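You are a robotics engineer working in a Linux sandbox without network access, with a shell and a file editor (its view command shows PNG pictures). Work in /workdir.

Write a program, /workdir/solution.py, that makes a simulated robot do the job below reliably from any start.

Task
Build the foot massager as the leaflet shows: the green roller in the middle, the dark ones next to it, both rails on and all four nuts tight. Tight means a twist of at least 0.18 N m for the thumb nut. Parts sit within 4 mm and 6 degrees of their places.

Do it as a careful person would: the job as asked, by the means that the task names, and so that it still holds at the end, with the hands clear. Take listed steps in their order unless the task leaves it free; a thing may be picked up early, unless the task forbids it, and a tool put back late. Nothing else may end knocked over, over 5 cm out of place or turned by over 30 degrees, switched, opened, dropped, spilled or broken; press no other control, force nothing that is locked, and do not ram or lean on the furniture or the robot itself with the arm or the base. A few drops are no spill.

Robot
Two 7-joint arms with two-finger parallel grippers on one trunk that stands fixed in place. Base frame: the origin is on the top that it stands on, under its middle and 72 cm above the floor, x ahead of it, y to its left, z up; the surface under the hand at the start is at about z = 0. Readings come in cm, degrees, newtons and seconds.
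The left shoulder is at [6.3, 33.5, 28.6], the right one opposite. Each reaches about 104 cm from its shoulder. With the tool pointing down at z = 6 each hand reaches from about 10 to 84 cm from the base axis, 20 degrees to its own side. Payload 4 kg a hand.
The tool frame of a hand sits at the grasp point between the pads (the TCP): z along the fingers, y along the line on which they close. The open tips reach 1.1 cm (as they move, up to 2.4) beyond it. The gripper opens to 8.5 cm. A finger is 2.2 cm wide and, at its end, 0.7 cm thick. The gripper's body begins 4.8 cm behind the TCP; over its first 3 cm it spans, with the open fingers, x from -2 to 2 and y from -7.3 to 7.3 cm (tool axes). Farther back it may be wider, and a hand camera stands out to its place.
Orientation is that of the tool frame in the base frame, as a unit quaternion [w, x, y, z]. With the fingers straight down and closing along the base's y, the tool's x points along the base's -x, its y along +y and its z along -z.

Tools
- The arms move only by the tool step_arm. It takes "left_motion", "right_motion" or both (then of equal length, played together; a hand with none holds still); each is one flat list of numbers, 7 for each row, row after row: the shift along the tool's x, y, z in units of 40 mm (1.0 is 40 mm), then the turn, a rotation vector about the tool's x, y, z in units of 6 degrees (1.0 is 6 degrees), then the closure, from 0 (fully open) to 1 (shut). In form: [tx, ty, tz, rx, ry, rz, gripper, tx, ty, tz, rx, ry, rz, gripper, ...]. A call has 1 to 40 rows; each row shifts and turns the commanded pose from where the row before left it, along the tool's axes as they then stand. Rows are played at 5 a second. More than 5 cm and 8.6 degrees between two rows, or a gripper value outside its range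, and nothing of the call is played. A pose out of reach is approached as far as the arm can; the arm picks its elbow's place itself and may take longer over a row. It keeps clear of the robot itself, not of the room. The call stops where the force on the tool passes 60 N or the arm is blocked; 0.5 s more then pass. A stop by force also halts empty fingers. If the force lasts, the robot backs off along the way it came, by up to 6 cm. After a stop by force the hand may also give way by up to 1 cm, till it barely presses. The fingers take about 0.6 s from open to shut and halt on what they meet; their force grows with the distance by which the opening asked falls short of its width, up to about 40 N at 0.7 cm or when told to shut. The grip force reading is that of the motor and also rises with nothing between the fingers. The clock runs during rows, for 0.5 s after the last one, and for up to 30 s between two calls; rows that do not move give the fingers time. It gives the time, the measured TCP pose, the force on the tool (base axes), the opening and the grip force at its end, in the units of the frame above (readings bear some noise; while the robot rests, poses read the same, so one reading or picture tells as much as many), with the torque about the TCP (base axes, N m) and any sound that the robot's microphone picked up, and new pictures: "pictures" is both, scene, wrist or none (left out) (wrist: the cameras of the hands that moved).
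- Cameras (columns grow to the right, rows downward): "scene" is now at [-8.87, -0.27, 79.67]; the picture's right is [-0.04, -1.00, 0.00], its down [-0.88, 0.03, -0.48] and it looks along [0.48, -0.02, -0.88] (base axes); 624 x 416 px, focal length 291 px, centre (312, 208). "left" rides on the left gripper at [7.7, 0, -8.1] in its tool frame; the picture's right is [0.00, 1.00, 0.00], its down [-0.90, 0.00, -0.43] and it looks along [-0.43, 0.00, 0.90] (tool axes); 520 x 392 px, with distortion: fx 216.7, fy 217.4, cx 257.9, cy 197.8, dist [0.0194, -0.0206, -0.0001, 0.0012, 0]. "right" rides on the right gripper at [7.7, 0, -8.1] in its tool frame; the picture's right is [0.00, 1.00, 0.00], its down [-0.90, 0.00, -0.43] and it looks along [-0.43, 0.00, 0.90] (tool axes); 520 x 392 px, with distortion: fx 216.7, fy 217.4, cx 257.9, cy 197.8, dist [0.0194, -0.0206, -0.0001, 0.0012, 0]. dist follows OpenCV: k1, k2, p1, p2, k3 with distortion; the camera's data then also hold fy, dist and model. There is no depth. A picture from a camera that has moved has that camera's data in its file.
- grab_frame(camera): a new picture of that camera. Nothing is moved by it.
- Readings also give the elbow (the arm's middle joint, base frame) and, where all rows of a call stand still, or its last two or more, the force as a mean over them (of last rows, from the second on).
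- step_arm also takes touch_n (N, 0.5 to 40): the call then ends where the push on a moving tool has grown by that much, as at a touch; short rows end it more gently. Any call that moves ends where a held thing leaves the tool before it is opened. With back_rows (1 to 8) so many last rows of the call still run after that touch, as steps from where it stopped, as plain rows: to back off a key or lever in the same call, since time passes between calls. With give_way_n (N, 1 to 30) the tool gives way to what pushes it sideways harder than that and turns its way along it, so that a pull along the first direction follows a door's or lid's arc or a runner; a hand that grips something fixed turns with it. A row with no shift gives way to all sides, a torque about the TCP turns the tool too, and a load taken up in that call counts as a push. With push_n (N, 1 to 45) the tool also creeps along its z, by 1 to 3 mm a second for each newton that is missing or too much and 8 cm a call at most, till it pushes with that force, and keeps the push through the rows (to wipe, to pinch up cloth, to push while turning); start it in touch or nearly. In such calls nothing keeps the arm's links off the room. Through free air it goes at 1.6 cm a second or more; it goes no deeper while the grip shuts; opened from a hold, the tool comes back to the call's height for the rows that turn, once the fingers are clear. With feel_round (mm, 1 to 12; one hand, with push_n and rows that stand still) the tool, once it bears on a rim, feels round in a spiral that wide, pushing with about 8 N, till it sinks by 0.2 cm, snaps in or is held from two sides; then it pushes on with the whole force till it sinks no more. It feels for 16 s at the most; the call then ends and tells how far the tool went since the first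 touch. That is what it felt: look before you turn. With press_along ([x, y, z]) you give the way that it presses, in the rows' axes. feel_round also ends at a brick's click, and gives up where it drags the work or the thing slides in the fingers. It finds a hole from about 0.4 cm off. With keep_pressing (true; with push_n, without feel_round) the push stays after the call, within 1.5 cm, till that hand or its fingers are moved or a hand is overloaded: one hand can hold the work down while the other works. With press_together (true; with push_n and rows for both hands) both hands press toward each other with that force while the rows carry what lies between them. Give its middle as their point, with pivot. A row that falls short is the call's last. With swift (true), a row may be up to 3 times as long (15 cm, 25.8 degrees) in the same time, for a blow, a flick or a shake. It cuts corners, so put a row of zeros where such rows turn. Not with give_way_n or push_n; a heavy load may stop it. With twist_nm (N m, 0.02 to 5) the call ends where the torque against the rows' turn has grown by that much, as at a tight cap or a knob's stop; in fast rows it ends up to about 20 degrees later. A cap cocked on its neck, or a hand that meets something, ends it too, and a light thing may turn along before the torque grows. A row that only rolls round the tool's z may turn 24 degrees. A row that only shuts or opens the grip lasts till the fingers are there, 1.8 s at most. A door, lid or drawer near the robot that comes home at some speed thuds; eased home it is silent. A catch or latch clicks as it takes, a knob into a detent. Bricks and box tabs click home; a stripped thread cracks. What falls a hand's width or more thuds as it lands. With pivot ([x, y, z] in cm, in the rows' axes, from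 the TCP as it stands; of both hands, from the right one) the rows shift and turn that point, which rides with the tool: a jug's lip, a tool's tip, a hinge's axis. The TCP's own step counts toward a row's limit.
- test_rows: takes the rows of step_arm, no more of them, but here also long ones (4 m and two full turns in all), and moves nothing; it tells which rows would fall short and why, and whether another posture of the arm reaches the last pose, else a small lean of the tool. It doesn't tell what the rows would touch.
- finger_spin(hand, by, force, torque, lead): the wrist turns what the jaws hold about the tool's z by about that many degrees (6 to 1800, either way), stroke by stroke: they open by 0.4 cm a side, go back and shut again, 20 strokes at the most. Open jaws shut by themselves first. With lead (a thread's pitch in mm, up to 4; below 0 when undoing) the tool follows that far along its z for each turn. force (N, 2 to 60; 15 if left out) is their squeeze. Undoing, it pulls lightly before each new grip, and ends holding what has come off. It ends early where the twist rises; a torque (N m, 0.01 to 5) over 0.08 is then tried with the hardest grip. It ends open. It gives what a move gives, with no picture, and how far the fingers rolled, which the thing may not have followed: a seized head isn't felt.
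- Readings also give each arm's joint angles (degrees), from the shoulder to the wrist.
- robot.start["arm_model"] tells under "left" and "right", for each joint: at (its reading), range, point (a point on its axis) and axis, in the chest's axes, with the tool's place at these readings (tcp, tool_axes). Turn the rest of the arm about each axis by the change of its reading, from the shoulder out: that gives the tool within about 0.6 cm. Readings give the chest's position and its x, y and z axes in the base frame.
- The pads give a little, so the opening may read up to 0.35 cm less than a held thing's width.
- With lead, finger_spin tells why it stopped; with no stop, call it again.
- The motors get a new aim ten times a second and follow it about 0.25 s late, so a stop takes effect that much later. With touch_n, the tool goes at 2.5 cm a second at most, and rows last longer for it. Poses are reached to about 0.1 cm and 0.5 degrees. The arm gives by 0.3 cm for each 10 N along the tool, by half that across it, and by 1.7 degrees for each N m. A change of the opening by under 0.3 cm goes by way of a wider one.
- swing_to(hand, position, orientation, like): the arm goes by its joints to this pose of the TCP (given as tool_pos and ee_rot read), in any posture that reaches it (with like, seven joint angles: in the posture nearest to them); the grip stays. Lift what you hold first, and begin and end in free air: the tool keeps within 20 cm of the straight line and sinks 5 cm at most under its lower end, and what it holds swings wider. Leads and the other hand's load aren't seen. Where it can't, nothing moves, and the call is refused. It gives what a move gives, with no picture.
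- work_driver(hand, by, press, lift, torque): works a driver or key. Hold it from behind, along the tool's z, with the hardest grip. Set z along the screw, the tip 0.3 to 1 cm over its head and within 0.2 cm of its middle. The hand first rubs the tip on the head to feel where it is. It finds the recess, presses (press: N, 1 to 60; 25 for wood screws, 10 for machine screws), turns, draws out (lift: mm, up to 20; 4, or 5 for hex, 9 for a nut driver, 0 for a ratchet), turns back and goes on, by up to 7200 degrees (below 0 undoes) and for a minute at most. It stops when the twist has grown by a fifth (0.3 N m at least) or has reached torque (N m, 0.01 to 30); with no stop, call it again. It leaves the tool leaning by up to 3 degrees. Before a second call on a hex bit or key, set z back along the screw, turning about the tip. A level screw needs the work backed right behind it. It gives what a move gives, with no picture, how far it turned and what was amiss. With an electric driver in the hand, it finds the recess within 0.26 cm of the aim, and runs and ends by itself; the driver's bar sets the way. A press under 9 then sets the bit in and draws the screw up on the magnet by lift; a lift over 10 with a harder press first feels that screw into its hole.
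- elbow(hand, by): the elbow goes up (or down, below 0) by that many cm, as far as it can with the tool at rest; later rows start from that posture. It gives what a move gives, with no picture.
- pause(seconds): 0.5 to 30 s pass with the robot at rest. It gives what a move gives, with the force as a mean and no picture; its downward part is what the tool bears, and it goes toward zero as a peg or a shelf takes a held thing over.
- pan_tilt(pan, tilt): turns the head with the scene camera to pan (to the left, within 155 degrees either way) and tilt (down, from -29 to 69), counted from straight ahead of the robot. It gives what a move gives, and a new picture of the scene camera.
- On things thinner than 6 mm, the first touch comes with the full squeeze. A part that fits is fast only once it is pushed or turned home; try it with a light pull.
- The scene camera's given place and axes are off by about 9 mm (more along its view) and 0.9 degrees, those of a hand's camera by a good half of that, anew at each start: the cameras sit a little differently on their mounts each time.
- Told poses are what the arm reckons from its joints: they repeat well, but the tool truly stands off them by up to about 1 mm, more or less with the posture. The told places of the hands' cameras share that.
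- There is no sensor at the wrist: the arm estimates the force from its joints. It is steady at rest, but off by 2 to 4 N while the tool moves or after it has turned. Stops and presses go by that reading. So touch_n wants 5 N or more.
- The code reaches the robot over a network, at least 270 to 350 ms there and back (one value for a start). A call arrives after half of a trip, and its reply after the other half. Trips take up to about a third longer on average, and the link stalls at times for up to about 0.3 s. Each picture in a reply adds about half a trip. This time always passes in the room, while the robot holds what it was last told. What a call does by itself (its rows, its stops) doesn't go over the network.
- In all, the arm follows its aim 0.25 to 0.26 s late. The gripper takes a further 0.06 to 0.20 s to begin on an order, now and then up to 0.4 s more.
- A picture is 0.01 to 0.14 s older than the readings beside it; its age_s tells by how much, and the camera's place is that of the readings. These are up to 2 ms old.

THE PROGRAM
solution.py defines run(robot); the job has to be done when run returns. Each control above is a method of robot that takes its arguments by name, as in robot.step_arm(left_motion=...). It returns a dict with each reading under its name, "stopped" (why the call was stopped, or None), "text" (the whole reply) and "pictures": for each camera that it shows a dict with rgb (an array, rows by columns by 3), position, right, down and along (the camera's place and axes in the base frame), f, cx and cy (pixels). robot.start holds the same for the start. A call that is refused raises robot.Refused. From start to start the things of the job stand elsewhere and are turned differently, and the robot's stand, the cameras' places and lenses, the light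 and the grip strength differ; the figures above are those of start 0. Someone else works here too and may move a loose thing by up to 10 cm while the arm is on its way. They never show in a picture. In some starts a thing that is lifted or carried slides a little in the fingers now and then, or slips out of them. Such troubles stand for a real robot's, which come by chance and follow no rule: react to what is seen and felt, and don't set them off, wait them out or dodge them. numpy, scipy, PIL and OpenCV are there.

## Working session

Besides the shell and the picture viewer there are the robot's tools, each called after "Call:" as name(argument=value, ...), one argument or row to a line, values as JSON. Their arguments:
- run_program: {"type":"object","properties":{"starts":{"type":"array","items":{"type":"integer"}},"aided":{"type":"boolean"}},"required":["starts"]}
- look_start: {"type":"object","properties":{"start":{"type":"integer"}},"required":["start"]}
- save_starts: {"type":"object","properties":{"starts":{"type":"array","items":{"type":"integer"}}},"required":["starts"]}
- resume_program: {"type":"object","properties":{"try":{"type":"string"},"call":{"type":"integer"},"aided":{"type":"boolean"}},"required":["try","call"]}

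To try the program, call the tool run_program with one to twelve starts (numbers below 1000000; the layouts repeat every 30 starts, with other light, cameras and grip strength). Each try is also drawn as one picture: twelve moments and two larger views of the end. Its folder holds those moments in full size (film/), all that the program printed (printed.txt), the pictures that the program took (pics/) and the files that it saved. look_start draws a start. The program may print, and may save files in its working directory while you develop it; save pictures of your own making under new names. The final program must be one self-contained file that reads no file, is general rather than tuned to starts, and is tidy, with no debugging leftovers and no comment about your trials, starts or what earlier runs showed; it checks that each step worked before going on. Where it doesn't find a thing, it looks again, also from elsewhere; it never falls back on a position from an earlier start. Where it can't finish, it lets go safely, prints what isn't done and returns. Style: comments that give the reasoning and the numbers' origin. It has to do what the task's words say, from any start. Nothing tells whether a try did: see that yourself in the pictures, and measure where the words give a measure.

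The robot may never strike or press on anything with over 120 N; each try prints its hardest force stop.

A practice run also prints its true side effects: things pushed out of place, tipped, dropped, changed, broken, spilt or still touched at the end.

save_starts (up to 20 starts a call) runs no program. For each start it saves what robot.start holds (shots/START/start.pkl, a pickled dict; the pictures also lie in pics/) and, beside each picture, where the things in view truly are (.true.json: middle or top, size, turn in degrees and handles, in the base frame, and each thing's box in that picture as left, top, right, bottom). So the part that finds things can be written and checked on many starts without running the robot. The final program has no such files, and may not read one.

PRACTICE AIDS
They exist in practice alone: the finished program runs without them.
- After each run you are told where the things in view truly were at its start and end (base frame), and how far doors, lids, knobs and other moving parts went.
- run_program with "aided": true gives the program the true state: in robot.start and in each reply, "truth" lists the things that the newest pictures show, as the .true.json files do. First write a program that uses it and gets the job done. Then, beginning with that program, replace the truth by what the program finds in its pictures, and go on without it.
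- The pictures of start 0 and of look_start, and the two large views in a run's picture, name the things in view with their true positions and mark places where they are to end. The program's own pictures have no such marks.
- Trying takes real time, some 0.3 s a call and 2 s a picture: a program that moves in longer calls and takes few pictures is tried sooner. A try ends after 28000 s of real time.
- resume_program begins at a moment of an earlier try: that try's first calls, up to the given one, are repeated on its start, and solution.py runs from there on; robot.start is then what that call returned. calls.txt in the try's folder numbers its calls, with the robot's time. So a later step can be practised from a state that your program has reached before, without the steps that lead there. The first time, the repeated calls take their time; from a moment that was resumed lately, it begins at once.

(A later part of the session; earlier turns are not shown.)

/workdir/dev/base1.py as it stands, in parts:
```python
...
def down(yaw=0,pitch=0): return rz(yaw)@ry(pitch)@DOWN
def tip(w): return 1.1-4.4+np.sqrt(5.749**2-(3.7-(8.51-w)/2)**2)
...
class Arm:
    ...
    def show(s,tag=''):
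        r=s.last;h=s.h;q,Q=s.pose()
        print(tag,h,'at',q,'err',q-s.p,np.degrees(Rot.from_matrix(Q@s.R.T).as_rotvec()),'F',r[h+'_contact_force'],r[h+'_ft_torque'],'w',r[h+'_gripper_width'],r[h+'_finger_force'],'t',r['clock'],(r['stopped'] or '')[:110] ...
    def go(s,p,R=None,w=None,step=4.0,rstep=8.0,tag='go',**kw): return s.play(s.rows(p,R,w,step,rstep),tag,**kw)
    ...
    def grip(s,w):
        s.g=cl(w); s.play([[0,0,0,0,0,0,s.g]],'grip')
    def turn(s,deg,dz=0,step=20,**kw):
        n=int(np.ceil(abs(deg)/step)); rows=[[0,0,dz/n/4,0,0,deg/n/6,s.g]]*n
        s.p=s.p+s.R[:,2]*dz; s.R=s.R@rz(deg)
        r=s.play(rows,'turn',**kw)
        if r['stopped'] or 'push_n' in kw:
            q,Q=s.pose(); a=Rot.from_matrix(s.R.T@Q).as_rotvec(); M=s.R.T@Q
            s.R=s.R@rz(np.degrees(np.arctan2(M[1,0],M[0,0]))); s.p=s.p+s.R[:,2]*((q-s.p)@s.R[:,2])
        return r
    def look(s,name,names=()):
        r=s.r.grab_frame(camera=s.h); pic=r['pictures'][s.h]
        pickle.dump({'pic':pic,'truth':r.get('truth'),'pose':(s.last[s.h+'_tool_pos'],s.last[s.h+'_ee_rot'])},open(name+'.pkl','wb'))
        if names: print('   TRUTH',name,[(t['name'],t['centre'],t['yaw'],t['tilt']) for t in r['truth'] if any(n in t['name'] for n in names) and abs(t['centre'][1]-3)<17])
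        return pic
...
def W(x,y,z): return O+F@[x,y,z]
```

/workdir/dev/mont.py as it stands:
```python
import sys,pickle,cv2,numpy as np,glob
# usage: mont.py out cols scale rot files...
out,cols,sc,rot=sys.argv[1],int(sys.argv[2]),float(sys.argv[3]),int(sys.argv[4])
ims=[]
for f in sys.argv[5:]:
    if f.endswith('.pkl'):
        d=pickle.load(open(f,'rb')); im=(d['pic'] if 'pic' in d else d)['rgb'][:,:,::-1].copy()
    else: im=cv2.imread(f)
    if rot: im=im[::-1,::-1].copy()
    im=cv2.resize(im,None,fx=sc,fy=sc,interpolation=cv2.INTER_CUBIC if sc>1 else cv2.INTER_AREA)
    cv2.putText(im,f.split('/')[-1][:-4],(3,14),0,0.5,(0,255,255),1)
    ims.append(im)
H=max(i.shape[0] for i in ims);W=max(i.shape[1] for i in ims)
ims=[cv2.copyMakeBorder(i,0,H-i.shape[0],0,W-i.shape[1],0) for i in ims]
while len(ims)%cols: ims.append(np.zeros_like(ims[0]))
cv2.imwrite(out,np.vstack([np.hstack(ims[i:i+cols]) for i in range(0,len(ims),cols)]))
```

```bash
cd /workdir; cat dev/base1.py > solution.py; cat >> solution.py <<'EOF'
def run(robot):
    l=Arm(robot,'left'); a=Arm(robot,'right')
    l.go([36,38,18],down(-90))
    dz=tip(2.55)+0.6
    a.go([26,-18,14],down(-135),w=4)
    a.go([26,-18,0.5+dz],step=2); a.grip(0)
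    a.go([26,-18,14],step=2)
    a.go(W(8.4,7.4,14),down(-60)); print(a.last['text'])
    a.go(W(8.4,7.4,7.3+dz)); a.look('over',['nut'])
    a.go(W(8.4,7.4,5.6+dz),step=.3,touch_n=6); a.look('down',['nut'])
    for i in range(3):
        a.turn(80,push_n=5); a.look(f'turn{i}',['nut'])
    print(a.last['text'])
    a.grip(3.4); a.look('open',['nut'])
    a.turn(-240)
    a.last=robot.finger_spin(hand='right',by=360,lead=1.0); print(a.last['text']); a.look('spin',['nut'])
EOF
```

```text
(no output)
```

Call:
resume_program(
  try="runs/008_start0",
  call=123,
  aided=true,
)

```text
start 0: the program ran to its end; ended at 252 s after 21 calls; force stops 0; side effects: none; picture: runs/010_start0/film.png
truly, at the start (base frame, cm): massager frame middle [36.3, 3.3, 3.5], turned -86.0 degrees; ribbed roller middle [40.0, 39.4, 2.9], turned -90.0 degrees; toothed roller middle [40.0, 33.2, 2.9], turned -90.0 degrees; ribbed roller middle [40.0, 27.0, 2.9], turned -90.0 degrees; cover rail middle [36.0, 46.5, 2.2], turned 0.0 degrees; toothed roller middle [40.0, -17.0, 2.9], turned -90.0 degrees; jade roller middle [40.0, -23.2, 2.9], turned -90.0 degrees; cover rail middle [34.5, -40.5, 1.5], turned -22.0 degrees; thumb nut middle [26.0, 28.0, 1.4], turned -90.0 degrees; thumb nut middle [26.0, 36.0, 1.4], turned -90.0 degrees; thumb nut middle [26.0, -18.0, 1.4], turned -90.0 degrees; thumb nut middle [26.8, -23.6, 1.4], turned -131.0 degrees; rubber bands drawer middle [67.7, 0.4, 30.4], slid to 0.0 (shut 0.0, open 9.0); spare batteries drawer middle [67.7, -8.8, 37.0], slid to 0.0 (shut 0.0, open 9.0); hose washers drawer middle [67.7, 0.4, 37.0], slid to 0.0 (shut 0.0, open 9.0); foot massager leaflet middle [60.9, 5.0, 13.3], turned -90.0 degrees
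truly, at the end (base frame, cm): massager frame middle [36.3, 3.3, 3.5], turned -86.0 degrees; ribbed roller middle [35.8, 8.9, 4.0], turned -86.0 degrees; toothed roller middle [35.4, 14.5, 4.0], turned -86.0 degrees; ribbed roller middle [36.6, -2.3, 4.0], turned -86.0 degrees; cover rail middle [43.7, 3.8, 5.3], turned 94.0 degrees; toothed roller middle [37.0, -7.9, 4.0], turned -86.0 degrees; jade roller middle [36.2, 3.3, 4.0], turned -86.0 degrees; cover rail middle [34.5, -40.5, 1.5], turned -22.0 degrees; thumb nut middle [26.0, 28.0, 1.4], turned -90.0 degrees; thumb nut middle [26.0, 36.0, 1.4], turned -90.0 degrees; thumb nut middle [44.3, -4.5, 7.0], turned 98.0 degrees; thumb nut middle [26.8, -23.6, 1.4], turned -131.0 degrees; green roller tray middle [36.0, 36.5, 1.6], turned -90.0 degrees; foot massager leaflet middle [60.9, 5.0, 13.3], turned -90.0 degrees; green spares tray middle [36.0, -26.5, 1.6], turned -90.0 degrees; odds and ends drawer middle [67.7, -8.8, 30.4], slid to 0.0 (shut 0.0, open 9.0)
truly, parts that move: rubber bands drawer slides from 0 (shut) to 90 (open) mm: 0 at the start, 0 to 0 on the way, 0 at the end; spare batteries drawer slides from 0 (shut) to 90 (open) mm: 0 at the start, 0 to 0 on the way, 0 at the end; hose washers drawer slides from 0 (shut) to 90 (open) mm: 0 at the start, 0 to 0 on the way, 0 at the end; spare pegs drawer slides from 0 (shut) to 90 (open) mm: 0 at the start, 0 to 0 on the way, 0 at the end; odds and ends drawer slides from 0 (shut) to 90 (open) mm: 0 at the start, 0 to 0 on the way, 0 at the end; coat buttons drawer slides from 0 (shut) to 90 (open) mm: 0 at the start, 0 to 0 on the way, 0 at the end
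urn0 [('thumb nut', [44.3, -4.5, 7.2], -95.0, 0)]
turn right at [44.3  -4.59  9.26] err [ 0.03 -0.02 -0.02] [-0.18  0.19 -0.12] F [0.3, -0.4, 4.6] [-0.11, 0.24, 0.71] w 2.6 39.3 t 217.4  {}
   TRUTH turn1 [('thumb nut', [44.3, -4.5, 7.2], -175.0, 0)]
turn right at [44.27 -4.58  9.23] err [ 0.   -0.01 -0.03] [ 0.1   0.06 -0.02] F [1.5, -0.1, 6.3] [0.05, 0.4, 0.09] w 2.6 39.5 t 220.9  {}
   TRUTH turn2 [('thumb nut', [44.3, -4.5, 7.1], 105.0, 0)]
clock: 220.9
left_tool_pos: [35.94, 37.91, 17.99]
left_ee_rot: [-0.002, 0.705, 0.71, -0.003]
left_contact_force: [-0.8, -0.8, -0.5]
left_ft_torque: [0.02, -0.13, 0.27]
left_gripper_width: 4.6
left_finger_force: 0.1
left_joint angles: [44.5, 16.3, 66.6, 123.8, -19.2, 51.6, -56.9]
left_elbow: [15.5, 25.0, 68.8]
right_tool_pos: [44.27, -4.58, 9.23]
right_ee_rot: [0.0, -0.499, 0.867, 0.001]
right_contact_force: [1.5, -0.1, 6.3]
right_ft_torque: [0.05, 0.4, 0.09]
right_gripper_width: 2.6
right_finger_force: 39.5
right_joint angles: [63.5, 42.6, 43.5, 98.9, -35.7, 53.3, -125.6]
right_elbow: [19.52, -7.58, 59.3]
right joints allow a turn about the tool's z of: [70.0, -360.0]
chest position: [-0.02, -0.01, 28.57]
chest axes: [[1.0, 0.0, 0.0001], [0.0, 1.0, 0.0], [-0.0001, 0.0, 1.0]]
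head pan, tilt: [-2.2, 61.3]
grip right at [44.27 -4.59  9.22] err [ 0.   -0.02 -0.01] [0.1  0.06 0.  ] F [3.6, 1.1, 1.8] [0.03, 0.46, 0.14] w 3.4 0.1 t 223.1  {}
   TRUTH open [('thumb nut', [44.3, -4.5, 7.1], 105.0, 0)]
turn right at [44.25 -4.56  9.07] err [-0.02  0.01 -0.16] [0.21 0.14 0.31] F [2.6, 0.6, 0.8] [0.08, 0.27, 0.11] w 3.36 0.1 t 227.8  {}
clock: 250.8
left_tool_pos: [35.94, 37.92, 17.99]
left_ee_rot: [-0.002, 0.705, 0.71, -0.003]
left_contact_force: [-1.5, -1.5, -0.4]
left_mean force: [-1.3, -1.57, -0.54]
left_ft_torque: [0.09, 0.09, -0.07]
left_gripper_width: 4.6
left_finger_force: 0.0
left_joint angles: [44.4, 16.3, 66.5, 123.8, -19.1, 51.6, -56.9]
left_elbow: [15.5, 25.0, 68.8]
right_tool_pos: [44.28, -4.57, 8.95]
right_ee_rot: [0.0, 0.865, -0.501, 0.0]
right_contact_force: [2.4, -0.2, 0.8]
right_mean force: [2.53, -0.52, 1.02]
right_ft_torque: [0.04, 0.35, 0.65]
right_gripper_width: 3.8
right_finger_force: 0.0
right_joint angles: [45.3, 37.4, 13.6, 98.1, -11.5, 45.8, -86.6]
right_elbow: [24.39, -15.1, 61.9]
chest position: [-0.02, -0.01, 28.57]
chest axes: [[1.0, 0.0, 0.0], [0.0, 1.0, 0.0], [0.0, 0.0, 1.0]]
head pan, tilt: [-2.2, 61.3]
fingers rolled: 360.0
strokes: 3
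   TRUTH spin [('thumb nut', [44.3, -4.5, 7.0], 98.0, 0)]
```

```bash
cd /workdir; grep -v "^left_\|^chest\|^head" runs/010_start0/printed.txt | cut -c1-420
```

```text
go left at [35.89 37.96 17.98] err [-0.11 -0.04 -0.02] [-0.32  0.32  0.32] F [-0.7, -1.1, -0.6] [0.06, 0.1, 0.02] w 4.6 0.1 t 196.3  {}
go right at [ 25.95 -17.96  13.97] err [-0.05  0.04 -0.03] [ 0.13 -0.32  0.28] F [-0.2, -0.4, 0.0] [0.36, -0.03, -0.01] w 4.01 0.0 t 198.3  {}
go right at [ 25.96 -17.99   3.49] err [-0.04  0.01 -0.01] [0.11 0.04 0.03] F [-0.3, 1.0, 0.1] [0.0, -0.02, 0.02] w 4.01 0.0 t 200.4  {}
grip right at [ 25.96 -18.     3.5 ] err [-0.04  0.   -0.  ] [0.11 0.04 0.03] F [-0.3, 1.0, 0.0] [0.03, -0.09, 0.03] w 2.6 39.9 t 201.8  {}
go right at [ 25.98 -17.99  14.09] err [-0.02  0.01  0.09] [ 0.15 -0.06  0.03] F [1.5, -0.1, -1.5] [0.38, 0.37, -0.05] w 2.6 39.5 t 203.9  {}
go right at [44.28 -4.53 13.96] err [ 0.03  0.03 -0.04] [ 0.1  -0.06 -0.1 ] F [-0.2, 1.2, -3.1] [0.25, -0.06, -0.56] w 2.6 39.5 t 206.8  {}
clock: 206.8
right_tool_pos: [44.28, -4.53, 13.96]
right_ee_rot: [0.0, 0.501, 0.866, 0.001]
right_contact_force: [-0.2, 1.2, -3.1]
right_ft_torque: [0.25, -0.06, -0.56]
right_gripper_width: 2.6
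right_finger_force: 39.5
right_joint angles: [22.9, 34.7, -21.0, 94.2, 14.6, 53.8, 70.8]
right_elbow: [28.11, -24.29, 63.3]
right joints allow a turn about the tool's z of: [310.0, -140.0]
go right at [44.22 -4.53 10.36] err [-0.03  0.03  0.06] [-0.02 -0.26 -0.1 ] F [-0.9, 0.4, -2.2] [0.21, -0.05, -0.62] w 2.6 40.1 t 207.9  {}
   TRUTH over [('thumb nut', [44.2, -4.5, 8.2], -15.0, 0)]
go right at [44.27 -4.57  9.3 ] err [ 0.02 -0.01  0.7 ] [-0.06 -0.1  -0.1 ] F [2.0, 1.7, 0.9] [-0.24, 0.26, -0.04] w 2.6 39.6 t 210.5 stopped in row 6 (right hand): the force on the tool changed by as much as was asked; the commanded pose now l {}
   TRUTH down [('thumb nut', [44.3, -4.5, 7.2], -15.0, 0)]
turn right at [44.29 -4.57  9.28] err [ 0.02  0.   -0.02] [-0.22 -0.08 -0.01] F [0.4, -2.2, 4.4] [0.08, 0.14, 0.61] w 2.6 39.6 t 213.9  {}
   TRUTH turn0 [('thumb nut', [44.3, -4.5, 7.2], -95.0, 0)]
turn right at [44.3  -4.59  9.26] err [ 0.03 -0.02 -0.02] [-0.18  0.19 -0.12] F [0.3, -0.4, 4.6] [-0.11, 0.24, 0.71] w 2.6 39.3 t 217.4  {}
   TRUTH turn1 [('thumb nut', [44.3, -4.5, 7.2], -175.0, 0)]
turn right at [44.27 -4.58  9.23] err [ 0.   -0.01 -0.03] [ 0.1   0.06 -0.02] F [1.5, -0.1, 6.3] [0.05, 0.4, 0.09] w 2.6 39.5 t 220.9  {}
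   TRUTH turn2 [('thumb nut', [44.3, -4.5, 7.1], 105.0, 0)]
clock: 220.9
right_tool_pos: [44.27, -4.58, 9.23]
right_ee_rot: [0.0, -0.499, 0.867, 0.001]
right_contact_force: [1.5, -0.1, 6.3]
right_ft_torque: [0.05, 0.4, 0.09]
right_gripper_width: 2.6
right_finger_force: 39.5
right_joint angles: [63.5, 42.6, 43.5, 98.9, -35.7, 53.3, -125.6]
right_elbow: [19.52, -7.58, 59.3]
right joints allow a turn about the tool's z of: [70.0, -360.0]
grip right at [44.27 -4.59  9.22] err [ 0.   -0.02 -0.01] [0.1  0.06 0.  ] F [3.6, 1.1, 1.8] [0.03, 0.46, 0.14] w 3.4 0.1 t 223.1  {}
   TRUTH open [('thumb nut', [44.3, -4.5, 7.1], 105.0, 0)]
turn right at [44.25 -4.56  9.07] err [-0.02  0.01 -0.16] [0.21 0.14 0.31] F [2.6, 0.6, 0.8] [0.08, 0.27, 0.11] w 3.36 0.1 t 227.8  {}
clock: 250.8
right_tool_pos: [44.28, -4.57, 8.95]
right_ee_rot: [0.0, 0.865, -0.501, 0.0]
right_contact_force: [2.4, -0.2, 0.8]
right_mean force: [2.53, -0.52, 1.02]
right_ft_torque: [0.04, 0.35, 0.65]
right_gripper_width: 3.8
right_finger_force: 0.0
right_joint angles: [45.3, 37.4, 13.6, 98.1, -11.5, 45.8, -86.6]
right_elbow: [24.39, -15.1, 61.9]
fingers rolled: 360.0
strokes: 3
   TRUTH spin [('thumb nut', [44.3, -4.5, 7.0], 98.0, 0)]
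```

```bash
cd /workdir; tail -2 runs/010_start0/calls.txt; cat dev/base1.py > solution.py; cat >> solution.py <<'EOF'
def brief(r): print('\n'.join(l for l in r['text'].split('\n') if not l.startswith(('left','chest','head'))))
def run(robot):
    a=Arm(robot,'right'); a.R=down(60); a.p=np.array([44.27,-4.56,a.p[2]])
    a.turn(-120)
    for i in range(3):
        a.grip(0); a.turn(360,dz=.1,step=24); a.look(f'own{i}',['nut']); a.grip(3.4); a.turn(-360,step=24)
    a.turn(120)
    a.last=robot.finger_spin(hand='right',by=900,lead=1.0,torque=0.25); brief(a.last); a.look('spin',['nut','frame'])
    a.last=robot.finger_spin(hand='right',by=200,lead=1.0,torque=0.25); brief(a.last); a.look('spin2',['nut','frame'])
EOF
```

```text
143 250.8 s finger_spin
144 251.2 s grab_frame
```

Call:
resume_program(
  try="runs/010_start0",
  call=144,
  aided=true,
)

```text
start 0: the program ran to its end; ended at 369 s after 21 calls; force stops 0; side effects: none; picture: runs/011_start0/film.png
truly, at the start (base frame, cm): massager frame middle [36.3, 3.3, 3.5], turned -86.0 degrees; ribbed roller middle [40.0, 39.4, 2.9], turned -90.0 degrees; toothed roller middle [40.0, 33.2, 2.9], turned -90.0 degrees; ribbed roller middle [40.0, 27.0, 2.9], turned -90.0 degrees; cover rail middle [36.0, 46.5, 2.2], turned 0.0 degrees; toothed roller middle [40.0, -17.0, 2.9], turned -90.0 degrees; jade roller middle [40.0, -23.2, 2.9], turned -90.0 degrees; cover rail middle [34.5, -40.5, 1.5], turned -22.0 degrees; thumb nut middle [26.0, 28.0, 1.4], turned -90.0 degrees; thumb nut middle [26.0, 36.0, 1.4], turned -90.0 degrees; thumb nut middle [26.0, -18.0, 1.4], turned -90.0 degrees; thumb nut middle [26.8, -23.6, 1.4], turned -131.0 degrees; rubber bands drawer middle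 [67.7, 0.4, 30.4], slid to 0.0 (shut 0.0, open 9.0); spare batteries drawer middle [67.7, -8.8, 37.0], slid to 0.0 (shut 0.0, open 9.0); hose washers drawer middle [67.7, 0.4, 37.0], slid to 0.0 (shut 0.0, open 9.0); foot massager leaflet middle [60.9, 5.0, 13.3], turned -90.0 degrees
truly, at the end (base frame, cm): massager frame middle [36.3, 3.3, 3.5], turned -86.0 degrees; ribbed roller middle [35.8, 8.9, 4.0], turned -86.0 degrees; toothed roller middle [35.4, 14.4, 4.0], turned -86.0 degrees; ribbed roller middle [36.6, -2.3, 4.0], turned -86.0 degrees; cover rail middle [43.6, 3.8, 5.3], turned 94.0 degrees; toothed roller middle [37.0, -7.9, 4.0], turned -86.0 degrees; jade roller middle [36.2, 3.3, 4.0], turned -86.0 degrees; cover rail middle [34.5, -40.5, 1.5], turned -22.0 degrees; thumb nut middle [26.0, 28.0, 1.4], turned -90.0 degrees; thumb nut middle [26.0, 36.0, 1.4], turned -90.0 degrees; thumb nut middle [44.3, -4.5, 6.6], turned -35.0 degrees; thumb nut middle [26.8, -23.6, 1.4], turned -131.0 degrees; green roller tray middle [36.0, 36.5, 1.6], turned -90.0 degrees; foot massager leaflet middle [60.9, 5.0, 13.3], turned -90.0 degrees; green spares tray middle [36.0, -26.5, 1.6], turned -90.0 degrees; odds and ends drawer middle [67.7, -8.8, 30.4], slid to 0.0 (shut 0.0, open 9.0)
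truly, parts that move: rubber bands drawer slides from 0 (shut) to 90 (open) mm: 0 at the start, 0 to 0 on the way, 0 at the end; spare batteries drawer slides from 0 (shut) to 90 (open) mm: 0 at the start, 0 to 0 on the way, 0 at the end; hose washers drawer slides from 0 (shut) to 90 (open) mm: 0 at the start, 0 to 0 on the way, 0 at the end; spare pegs drawer slides from 0 (shut) to 90 (open) mm: 0 at the start, 0 to 0 on the way, 0 at the end; odds and ends drawer slides from 0 (shut) to 90 (open) mm: 0 at the start, 0 to 0 on the way, 0 at the end; coat buttons drawer slides from 0 (shut) to 90 (open) mm: 0 at the start, 0 to 0 on the way, 0 at the end
4.19 -4.52  8.86] err [-0.08  0.04 -0.02] [  0.16  -0.32 159.96] F [3.4, 3.5, -0.3] [0.17, 0.1, -0.35] w 2.56 40.1 t 269.7  {}
turn right at [44.16 -4.55  8.79] err [-0.11  0.01  0.01] [ -0.16  -0.33 160.08] F [3.3, 3.8, 0.3] [-0.29, 0.19, -0.78] w 2.56 39.7 t 276.0  {}
   TRUTH own1 [('thumb nut', [44.3, -4.5, 6.9], -165.0, 0)]
grip right at [44.16 -4.56  8.66] err [-0.11  0.   -0.12] [ -0.16  -0.33 160.08] F [3.4, 4.8, 0.0] [-0.34, 0.14, -0.73] w 3.44 0.1 t 277.8  {}
turn right at [44.17 -4.6   8.67] err [-0.1  -0.04 -0.11] [ -0.33   0.16 160.08] F [2.9, 2.7, -0.2] [-0.15, 0.29, -0.28] w 3.44 0.1 t 284.3  {}
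grip right at [44.1  -4.5   8.74] err [-0.17  0.06 -0.04] [  0.33   0.16 160.08] F [3.4, 4.4, 0.3] [0.01, 0.4, -0.32] w 2.56 39.7 t 285.7  {}
turn right at [44.09 -4.51  8.64] err [-0.18  0.05 -0.04] [ -0.    -0.33 160.19] F [1.7, 2.1, 2.0] [-0.05, 0.2, -0.73] w 2.53 39.7 t 292.0  {}
   TRUTH own2 [('thumb nut', [44.3, -4.6, 6.8], -169.0, 0)]
grip right at [44.16 -4.61  8.54] err [-0.11 -0.05 -0.14] [ -0.    -0.16 160.3 ] F [2.0, 3.7, -0.3] [-0.27, 0.05, -0.78] w 3.4 0.1 t 294.6  {}
turn right at [44.26 -4.64  8.5 ] err [-0.01 -0.08 -0.18] [ -0.16  -0.33 160.08] F [3.3, 2.7, -0.3] [-0.2, 0.39, -0.36] w 3.4 0.0 t 300.4  {}
turn right at [44.24 -4.56  8.51] err [-0.03  0.   -0.17] [ -0.06  -0.22 159.99] F [2.2, 0.6, 1.2] [-0.17, 0.38, 0.55] w 3.4 0.1 t 302.7  {}
clock: 356.6
right_tool_pos: [44.24, -4.59, 8.38]
right_ee_rot: [-0.002, 0.995, -0.099, -0.001]
right_contact_force: [1.4, -1.0, 1.2]
right_mean force: [1.3, -0.93, 1.17]
right_ft_torque: [0.08, 0.2, 0.67]
right_gripper_width: 3.69
right_finger_force: 0.1
right_joint angles: [46.0, 38.0, 14.9, 98.6, -13.2, 45.1, -36.2]
right_elbow: [24.52, -14.59, 61.6]
fingers rolled: 582.0
strokes: 6
stopped: the twist at the wrist rose to the torque asked for
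   TRUTH spin [('massager frame', [36.3, 3.3, 3.5], -86.0, 0), ('thumb nut', [44.3, -4.5, 6.6], -34.0, 0)]
clock: 368.8
right_tool_pos: [44.23, -4.6, 8.31]
right_ee_rot: [0.0, 0.994, -0.108, -0.001]
right_contact_force: [2.8, -1.2, 2.0]
right_mean force: [2.65, -1.27, 2.05]
right_ft_torque: [0.06, 0.55, 0.71]
right_gripper_width: 3.69
right_finger_force: 0.1
right_joint angles: [46.2, 38.2, 15.1, 98.4, -13.2, 45.3, -37.3]
right_elbow: [24.49, -14.5, 61.61]
fingers rolled: 1.0
strokes: 2
stopped: the twist at the wrist rose to the torque asked for
   TRUTH spin2 [('massager frame', [36.3, 3.3, 3.5], -86.0, 0), ('thumb nut', [44.3, -4.5, 6.6], -35.0, 0)]
```

```bash
cd /workdir; cat runs/011_start0/printed.txt | cut -c1-420
```

```text
turn right at [44.28 -4.62  9.  ] err [ 0.01 -0.06  0.02] [-0.   -0.36 59.9 ] F [3.0, -0.5, 0.4] [0.08, 0.44, 0.59] w 3.8 0.0 t 253.7  {}
grip right at [44.26 -4.59  9.  ] err [-0.01 -0.03  0.02] [-0.   -0.36 59.75] F [3.2, 0.2, 1.3] [-0.05, 0.46, 0.62] w 2.56 39.9 t 254.9  {}
turn right at [44.32 -4.56  8.97] err [0.05 0.   0.09] [ -0.33  -0.16 160.19] F [5.9, 2.6, 1.2] [0.14, 0.27, -0.91] w 2.56 39.6 t 260.5  {'right hand out of reach, approached as far as the arm can': 'row 11 (row 11: joint 7 at its end (1 is at the shoulder); short by 0.1 cm and 4.0 degrees)'}
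   TRUTH own0 [('thumb nut', [44.3, -4.5, 7.0], -163.0, 0)]
grip right at [44.22 -4.55  8.85] err [-0.05  0.01 -0.03] [  0.16  -0.16 160.19] F [3.2, 3.9, -1.8] [-0.17, 0.29, -0.87] w 3.44 0.0 t 262.5  {}
turn right at [44.21 -4.62  8.89] err [-0.06 -0.06  0.01] [ -0.    -0.33 160.19] F [3.0, 2.6, -0.8] [-0.05, 0.25, -0.38] w 3.44 0.0 t 268.3  {}
grip right at [44.19 -4.52  8.86] err [-0.08  0.04 -0.02] [  0.16  -0.32 159.96] F [3.4, 3.5, -0.3] [0.17, 0.1, -0.35] w 2.56 40.1 t 269.7  {}
turn right at [44.16 -4.55  8.79] err [-0.11  0.01  0.01] [ -0.16  -0.33 160.08] F [3.3, 3.8, 0.3] [-0.29, 0.19, -0.78] w 2.56 39.7 t 276.0  {}
   TRUTH own1 [('thumb nut', [44.3, -4.5, 6.9], -165.0, 0)]
grip right at [44.16 -4.56  8.66] err [-0.11  0.   -0.12] [ -0.16  -0.33 160.08] F [3.4, 4.8, 0.0] [-0.34, 0.14, -0.73] w 3.44 0.1 t 277.8  {}
turn right at [44.17 -4.6   8.67] err [-0.1  -0.04 -0.11] [ -0.33   0.16 160.08] F [2.9, 2.7, -0.2] [-0.15, 0.29, -0.28] w 3.44 0.1 t 284.3  {}
grip right at [44.1  -4.5   8.74] err [-0.17  0.06 -0.04] [  0.33   0.16 160.08] F [3.4, 4.4, 0.3] [0.01, 0.4, -0.32] w 2.56 39.7 t 285.7  {}
turn right at [44.09 -4.51  8.64] err [-0.18  0.05 -0.04] [ -0.    -0.33 160.19] F [1.7, 2.1, 2.0] [-0.05, 0.2, -0.73] w 2.53 39.7 t 292.0  {}
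   TRUTH own2 [('thumb nut', [44.3, -4.6, 6.8], -169.0, 0)]
grip right at [44.16 -4.61  8.54] err [-0.11 -0.05 -0.14] [ -0.    -0.16 160.3 ] F [2.0, 3.7, -0.3] [-0.27, 0.05, -0.78] w 3.4 0.1 t 294.6  {}
turn right at [44.26 -4.64  8.5 ] err [-0.01 -0.08 -0.18] [ -0.16  -0.33 160.08] F [3.3, 2.7, -0.3] [-0.2, 0.39, -0.36] w 3.4 0.0 t 300.4  {}
turn right at [44.24 -4.56  8.51] err [-0.03  0.   -0.17] [ -0.06  -0.22 159.99] F [2.2, 0.6, 1.2] [-0.17, 0.38, 0.55] w 3.4 0.1 t 302.7  {}
clock: 356.6
right_tool_pos: [44.24, -4.59, 8.38]
right_ee_rot: [-0.002, 0.995, -0.099, -0.001]
right_contact_force: [1.4, -1.0, 1.2]
right_mean force: [1.3, -0.93, 1.17]
right_ft_torque: [0.08, 0.2, 0.67]
right_gripper_width: 3.69
right_finger_force: 0.1
right_joint angles: [46.0, 38.0, 14.9, 98.6, -13.2, 45.1, -36.2]
right_elbow: [24.52, -14.59, 61.6]
fingers rolled: 582.0
strokes: 6
stopped: the twist at the wrist rose to the torque asked for
   TRUTH spin [('massager frame', [36.3, 3.3, 3.5], -86.0, 0), ('thumb nut', [44.3, -4.5, 6.6], -34.0, 0)]
clock: 368.8
right_tool_pos: [44.23, -4.6, 8.31]
right_ee_rot: [0.0, 0.994, -0.108, -0.001]
right_contact_force: [2.8, -1.2, 2.0]
right_mean force: [2.65, -1.27, 2.05]
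right_ft_torque: [0.06, 0.55, 0.71]
right_gripper_width: 3.69
right_finger_force: 0.1
right_joint angles: [46.2, 38.2, 15.1, 98.4, -13.2, 45.3, -37.3]
right_elbow: [24.49, -14.5, 61.61]
fingers rolled: 1.0
strokes: 2
stopped: the twist at the wrist rose to the torque asked for
   TRUTH spin2 [('massager frame', [36.3, 3.3, 3.5], -86.0, 0), ('thumb nut', [44.3, -4.5, 6.6], -35.0, 0)]
```

```bash
cd /workdir; tail -6 runs/011_start0/calls.txt; cat dev/base1.py > solution.py; cat >> solution.py <<'EOF'
def run(robot):
    a=Arm(robot,'right')
    for tq in (0.05,0.1,0.18,0.25,0.32,0.4,0.55,0.8,1.2):
        a.last=robot.finger_spin(hand='right',by=700 if tq<.06 else 120,lead=1.0,torque=tq); a.show(f'tq {tq}'); a.look('spin',['nut','frame'])
EOF
```

```text
160 300.4 s step_arm
161 302.7 s step_arm
162 356.6 s finger_spin
163 356.9 s grab_frame
164 368.8 s finger_spin
165 369.1 s grab_frame
```

Call:
resume_program(
  try="runs/011_start0",
  call=161,
  aided=true,
)

```text
start 0: the program ran to its end; ended at 470 s after 18 calls; force stops 0; side effects: none; picture: runs/012_start0/film.png
truly, at the start (base frame, cm): massager frame middle [36.3, 3.3, 3.5], turned -86.0 degrees; ribbed roller middle [40.0, 39.4, 2.9], turned -90.0 degrees; toothed roller middle [40.0, 33.2, 2.9], turned -90.0 degrees; ribbed roller middle [40.0, 27.0, 2.9], turned -90.0 degrees; cover rail middle [36.0, 46.5, 2.2], turned 0.0 degrees; toothed roller middle [40.0, -17.0, 2.9], turned -90.0 degrees; jade roller middle [40.0, -23.2, 2.9], turned -90.0 degrees; cover rail middle [34.5, -40.5, 1.5], turned -22.0 degrees; thumb nut middle [26.0, 28.0, 1.4], turned -90.0 degrees; thumb nut middle [26.0, 36.0, 1.4], turned -90.0 degrees; thumb nut middle [26.0, -18.0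, 1.4], turned -90.0 degrees; thumb nut middle [26.8, -23.6, 1.4], turned -131.0 degrees; rubber bands drawer middle [67.7, 0.4, 30.4], slid to 0.0 (shut 0.0, open 9.0); spare batteries drawer middle [67.7, -8.8, 37.0], slid to 0.0 (shut 0.0, open 9.0); hose washers drawer middle [67.7, 0.4, 37.0], slid to 0.0 (shut 0.0, open 9.0); foot massager leaflet middle [60.9, 5.0, 13.3], turned -90.0 degrees
truly, at the end (base frame, cm): massager frame middle [36.3, 3.3, 3.5], turned -86.0 degrees; ribbed roller middle [35.8, 8.9, 4.0], turned -86.0 degrees; toothed roller middle [35.5, 14.4, 4.0], turned -86.0 degrees; ribbed roller middle [36.6, -2.3, 4.0], turned -86.0 degrees; cover rail middle [43.7, 3.8, 5.2], turned 94.0 degrees; toothed roller middle [37.0, -7.9, 4.0], turned -86.0 degrees; jade roller middle [36.2, 3.3, 4.0], turned -86.0 degrees; cover rail middle [34.5, -40.5, 1.5], turned -22.0 degrees; thumb nut middle [26.0, 28.0, 1.4], turned -90.0 degrees; thumb nut middle [26.0, 36.0, 1.4], turned -90.0 degrees; thumb nut middle [44.3, -4.6, 6.6], turned -51.0 degrees; thumb nut middle [26.8, -23.6, 1.4], turned -131.0 degrees; green roller tray middle [36.0, 36.5, 1.6], turned -90.0 degrees; foot massager leaflet middle [60.9, 5.0, 13.3], turned -90.0 degrees; green spares tray middle [36.0, -26.5, 1.6], turned -90.0 degrees; odds and ends drawer middle [67.7, -8.8, 30.4], slid to 0.0 (shut 0.0, open 9.0)
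truly, parts that move: rubber bands drawer slides from 0 (shut) to 90 (open) mm: 0 at the start, 0 to 0 on the way, 0 at the end; spare batteries drawer slides from 0 (shut) to 90 (open) mm: 0 at the start, 0 to 0 on the way, 0 at the end; hose washers drawer slides from 0 (shut) to 90 (open) mm: 0 at the start, 0 to 0 on the way, 0 at the end; odds and ends drawer slides from 0 (shut) to 90 (open) mm: 0 at the start, 0 to 0 on the way, 0 at the end
d': 9.0, 'strokes': 2}
   TRUTH spin [('massager frame', [36.3, 3.3, 3.5], -86.0, 0), ('thumb nut', [44.3, -4.6, 6.8], -172.0, 0)]
tq 0.1 right at [44.25 -4.62  8.44] err [ 0.02 -0.05 -0.06] [   0.18    0.12 -128.53] F [2.6, -0.1, 0.6] [0.02, 0.23, 0.15] w 3.69 0.0 t 323.7  {'fingers rolled': 120.0, 'strokes': 2}
   TRUTH spin [('massager frame', [36.3, 3.3, 3.5], -86.0, 0), ('thumb nut', [44.3, -4.6, 6.7], 68.0, 0)]
tq 0.18 right at [44.18 -4.64  8.4 ] err [-0.05 -0.07 -0.1 ] [ -0.66  -0.23 171.7 ] F [2.2, 2.9, -0.6] [-0.17, 0.14, -0.2] w 3.65 0.0 t 339.0  {'fingers rolled': 120.0, 'strokes': 2}
   TRUTH spin [('massager frame', [36.3, 3.3, 3.5], -86.0, 0), ('thumb nut', [44.3, -4.6, 6.7], -51.0, 0)]
tq 0.25 right at [44.27 -4.57  8.48] err [ 0.04  0.   -0.02] [ -0.46   0.21 171.81] F [2.4, 1.7, 0.2] [0.09, 0.25, -0.26] w 3.8 0.2 t 361.2  {'fingers rolled': 120.0, 'strokes': 2}
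   TRUTH spin [('massager frame', [36.3, 3.3, 3.5], -86.0, 0), ('thumb nut', [44.3, -4.6, 6.7], -170.0, 0)]
tq 0.32 right at [44.25 -4.59  8.44] err [ 0.02 -0.02 -0.06] [  0.09   0.23 172.06] F [2.1, 0.7, -0.5] [0.0, 0.24, -0.26] w 3.65 0.1 t 383.5  {'fingers rolled': 120.0, 'strokes': 2}
   TRUTH spin [('massager frame', [36.3, 3.3, 3.5], -86.0, 0), ('thumb nut', [44.3, -4.6, 6.6], 70.0, 0)]
tq 0.4 right at [44.26 -4.6   8.47] err [ 0.03 -0.03 -0.03] [  0.37  -0.04 172.06] F [3.8, 2.0, -0.1] [-0.02, 0.45, -0.24] w 3.8 0.0 t 405.7  {'fingers rolled': 120.0, 'strokes': 2}
   TRUTH spin [('massager frame', [36.3, 3.3, 3.5], -86.0, 0), ('thumb nut', [44.3, -4.6, 6.6], -35.0, 0)]
tq 0.55 right at [44.24 -4.59  8.33] err [ 0.01 -0.02 -0.17] [   0.05    0.36 -112.33] F [2.9, -0.9, -1.0] [0.22, 0.28, 0.55] w 3.69 0.0 t 426.8 the twist at the wrist rose to the torque asked for {'fingers rolled': 34.0, 'strokes': 2}
   TRUTH spin [('massager frame', [36.3, 3.3, 3.5], -86.0, 0), ('thumb nut', [44.3, -4.6, 6.6], -49.0, 0)]
tq 0.8 right at [44.25 -4.61  8.31] err [ 0.02 -0.04 -0.19] [   0.26    0.58 -111.43] F [2.0, 0.2, 0.8] [0.08, 0.18, 0.51] w 3.59 0.0 t 451.6  {'fingers rolled': 120.0, 'strokes': 4}
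   TRUTH spin [('massager frame', [36.3, 3.3, 3.5], -86.0, 0), ('thumb nut', [44.3, -4.6, 6.6], -51.0, 0)]
tq 1.2 right at [44.24 -4.57  8.3 ] err [ 0.01  0.   -0.2 ] [   0.43    0.5  -110.45] F [1.8, -1.7, 1.1] [0.28, 0.3, 0.62] w 3.59 0.0 t 469.5  {'fingers rolled': 120.0, 'strokes': 3}
   TRUTH spin [('massager frame', [36.3, 3.3, 3.5], -86.0, 0), ('thumb nut', [44.3, -4.6, 6.6], -51.0, 0)]
```

```bash
cd /workdir; cat runs/012_start0/printed.txt | cut -c1-420
```

```text
tq 0.05 right at [44.26 -4.61  8.46] err [ 0.03 -0.04 -0.04] [ 0.01  0.01 -8.41] F [3.0, 0.2, 1.4] [0.01, 0.31, 0.6] w 3.69 0.0 t 314.7 the twist at the wrist rose to the torque asked for {'fingers rolled': 9.0, 'strokes': 2}
   TRUTH spin [('massager frame', [36.3, 3.3, 3.5], -86.0, 0), ('thumb nut', [44.3, -4.6, 6.8], -172.0, 0)]
tq 0.1 right at [44.25 -4.62  8.44] err [ 0.02 -0.05 -0.06] [   0.18    0.12 -128.53] F [2.6, -0.1, 0.6] [0.02, 0.23, 0.15] w 3.69 0.0 t 323.7  {'fingers rolled': 120.0, 'strokes': 2}
   TRUTH spin [('massager frame', [36.3, 3.3, 3.5], -86.0, 0), ('thumb nut', [44.3, -4.6, 6.7], 68.0, 0)]
tq 0.18 right at [44.18 -4.64  8.4 ] err [-0.05 -0.07 -0.1 ] [ -0.66  -0.23 171.7 ] F [2.2, 2.9, -0.6] [-0.17, 0.14, -0.2] w 3.65 0.0 t 339.0  {'fingers rolled': 120.0, 'strokes': 2}
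   TRUTH spin [('massager frame', [36.3, 3.3, 3.5], -86.0, 0), ('thumb nut', [44.3, -4.6, 6.7], -51.0, 0)]
tq 0.25 right at [44.27 -4.57  8.48] err [ 0.04  0.   -0.02] [ -0.46   0.21 171.81] F [2.4, 1.7, 0.2] [0.09, 0.25, -0.26] w 3.8 0.2 t 361.2  {'fingers rolled': 120.0, 'strokes': 2}
   TRUTH spin [('massager frame', [36.3, 3.3, 3.5], -86.0, 0), ('thumb nut', [44.3, -4.6, 6.7], -170.0, 0)]
tq 0.32 right at [44.25 -4.59  8.44] err [ 0.02 -0.02 -0.06] [  0.09   0.23 172.06] F [2.1, 0.7, -0.5] [0.0, 0.24, -0.26] w 3.65 0.1 t 383.5  {'fingers rolled': 120.0, 'strokes': 2}
   TRUTH spin [('massager frame', [36.3, 3.3, 3.5], -86.0, 0), ('thumb nut', [44.3, -4.6, 6.6], 70.0, 0)]
tq 0.4 right at [44.26 -4.6   8.47] err [ 0.03 -0.03 -0.03] [  0.37  -0.04 172.06] F [3.8, 2.0, -0.1] [-0.02, 0.45, -0.24] w 3.8 0.0 t 405.7  {'fingers rolled': 120.0, 'strokes': 2}
   TRUTH spin [('massager frame', [36.3, 3.3, 3.5], -86.0, 0), ('thumb nut', [44.3, -4.6, 6.6], -35.0, 0)]
tq 0.55 right at [44.24 -4.59  8.33] err [ 0.01 -0.02 -0.17] [   0.05    0.36 -112.33] F [2.9, -0.9, -1.0] [0.22, 0.28, 0.55] w 3.69 0.0 t 426.8 the twist at the wrist rose to the torque asked for {'fingers rolled': 34.0, 'strokes': 2}
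   TRUTH spin [('massager frame', [36.3, 3.3, 3.5], -86.0, 0), ('thumb nut', [44.3, -4.6, 6.6], -49.0, 0)]
tq 0.8 right at [44.25 -4.61  8.31] err [ 0.02 -0.04 -0.19] [   0.26    0.58 -111.43] F [2.0, 0.2, 0.8] [0.08, 0.18, 0.51] w 3.59 0.0 t 451.6  {'fingers rolled': 120.0, 'strokes': 4}
   TRUTH spin [('massager frame', [36.3, 3.3, 3.5], -86.0, 0), ('thumb nut', [44.3, -4.6, 6.6], -51.0, 0)]
tq 1.2 right at [44.24 -4.57  8.3 ] err [ 0.01  0.   -0.2 ] [   0.43    0.5  -110.45] F [1.8, -1.7, 1.1] [0.28, 0.3, 0.62] w 3.59 0.0 t 469.5  {'fingers rolled': 120.0, 'strokes': 3}
   TRUTH spin [('massager frame', [36.3, 3.3, 3.5], -86.0, 0), ('thumb nut', [44.3, -4.6, 6.6], -51.0, 0)]
```

```bash
cd /workdir; python - <<'EOF'
import pickle,json,glob,numpy as np
s=pickle.load(open('shots/0/start.pkl','rb'))
for j in s['arm_model']['left']['joints'] if 'joints' in s['arm_model']['left'] else [s['arm_model']['left']]: print(j)
print(s['arm_model']['left'].keys())
for k in range(30):
    s=pickle.load(open(f'shots/{k}/start.pkl','rb'))
    T={}
    for f in glob.glob(f'shots/{k}/pics/*.true.json'):
        for t in json.load(open(f))['things']: T[(t['name'],tuple(t['centre']))]=t
    fr=[t for t in T.values() if 'frame' in t['name']][0]
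    lf=[t for t in T.values() if 'leaflet' in t['name']][0]
    out=f"{k} F{fr['centre'][:2]} {fr['yaw']:.0f} X0 {lf['centre'][0]-20.9:.0f} Y0 {lf['centre'][1]:.0f} j7 {s['left_joint angles'][6]:.0f} {s['right_joint angles'][6]:.0f} |"
    X0,Y0=lf['centre'][0]-20.9,lf['centre'][1]
    for t in T.values():
        c=t['centre']; n=t['name']
        if 'nut' in n: out+=f" N({c[0]:.0f},{c[1]:.0f},{c[2]}{','+str(t['tilt']) if t['tilt'] else ''})"
        elif 'roller' in n and 'tray' not in n and not(abs(c[0]-X0)<.2 and c[2]==2.9): out+=f" {n[:3]}({c[0]:.0f},{c[1]:.0f},{c[2]},{t['yaw']:.0f},{t['tilt']})"
        elif 'rail' in n and not (c[2]==2.2 and t['tilt']==0 and t['yaw']==0): out+=f" R({c[0]:.0f},{c[1]:.0f},{c[2]},{t['yaw']:.0f},{t['tilt']})"
    print(out)
EOF
python dev/mont.py v/a.png 4 0.75 0 $(for k in 1 2 3 5 7 9 11 13 17 21 23 25; do ls shots/$k/pics/*scene.png; done)
```

```text
{'at': [31.3, 22.56, 64.0, 91.41, -20.59, 78.93, -145.09], 'range': [[-175.0, 175.0], [-126.0, 126.0], [-175.0, 175.0], [2.0, 145.0], [-175.0, 175.0], [-117.0, 117.0], [-175.0, 175.0]], 'point': [[6.0, 33.0, -12.83], [6.28, 33.46, 0.0], [13.51, 29.81, 19.43], [20.71, 25.1, 38.64], [37.79, 36.31, 34.44], [46.32, 42.25, 32.42], [46.35, 42.25, 15.67]], 'axis': [[0.0, 0.0, -1.0], [0.5195, 0.8545, 0.0], [0.3279, -0.1994, 0.9235], [-0.4814, 0.8058, 0.3449], [0.8045, 0.5624, -0.1909], [-0.573, 0.8196, -0.0003], [0.0011, 0.0004, -1.0]], 'slides': [False, False, False, False, False, False, False], 'tcp': [46.37, 42.25, 1.47], 'tool_axes': [[-1.0, -0.0008, -0.0011], [-0.0008, 1.0, 0.0004], [0.0011, 0.0004, -1.0]]}
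dict_keys(['at', 'range', 'point', 'axis', 'slides', 'tcp', 'tool_axes'])
0 F[36.3, 3.3] -86 X0 40 Y0 5 j7 -145 137 | R(34,-40,1.5,-22,5) N(26,28,1.4) N(26,36,1.4) N(26,-18,1.4) N(27,-24,1.4)Traceback (most recent call last):
  File "<stdin>", line 11, in <module>
IndexError: list index out of range
```

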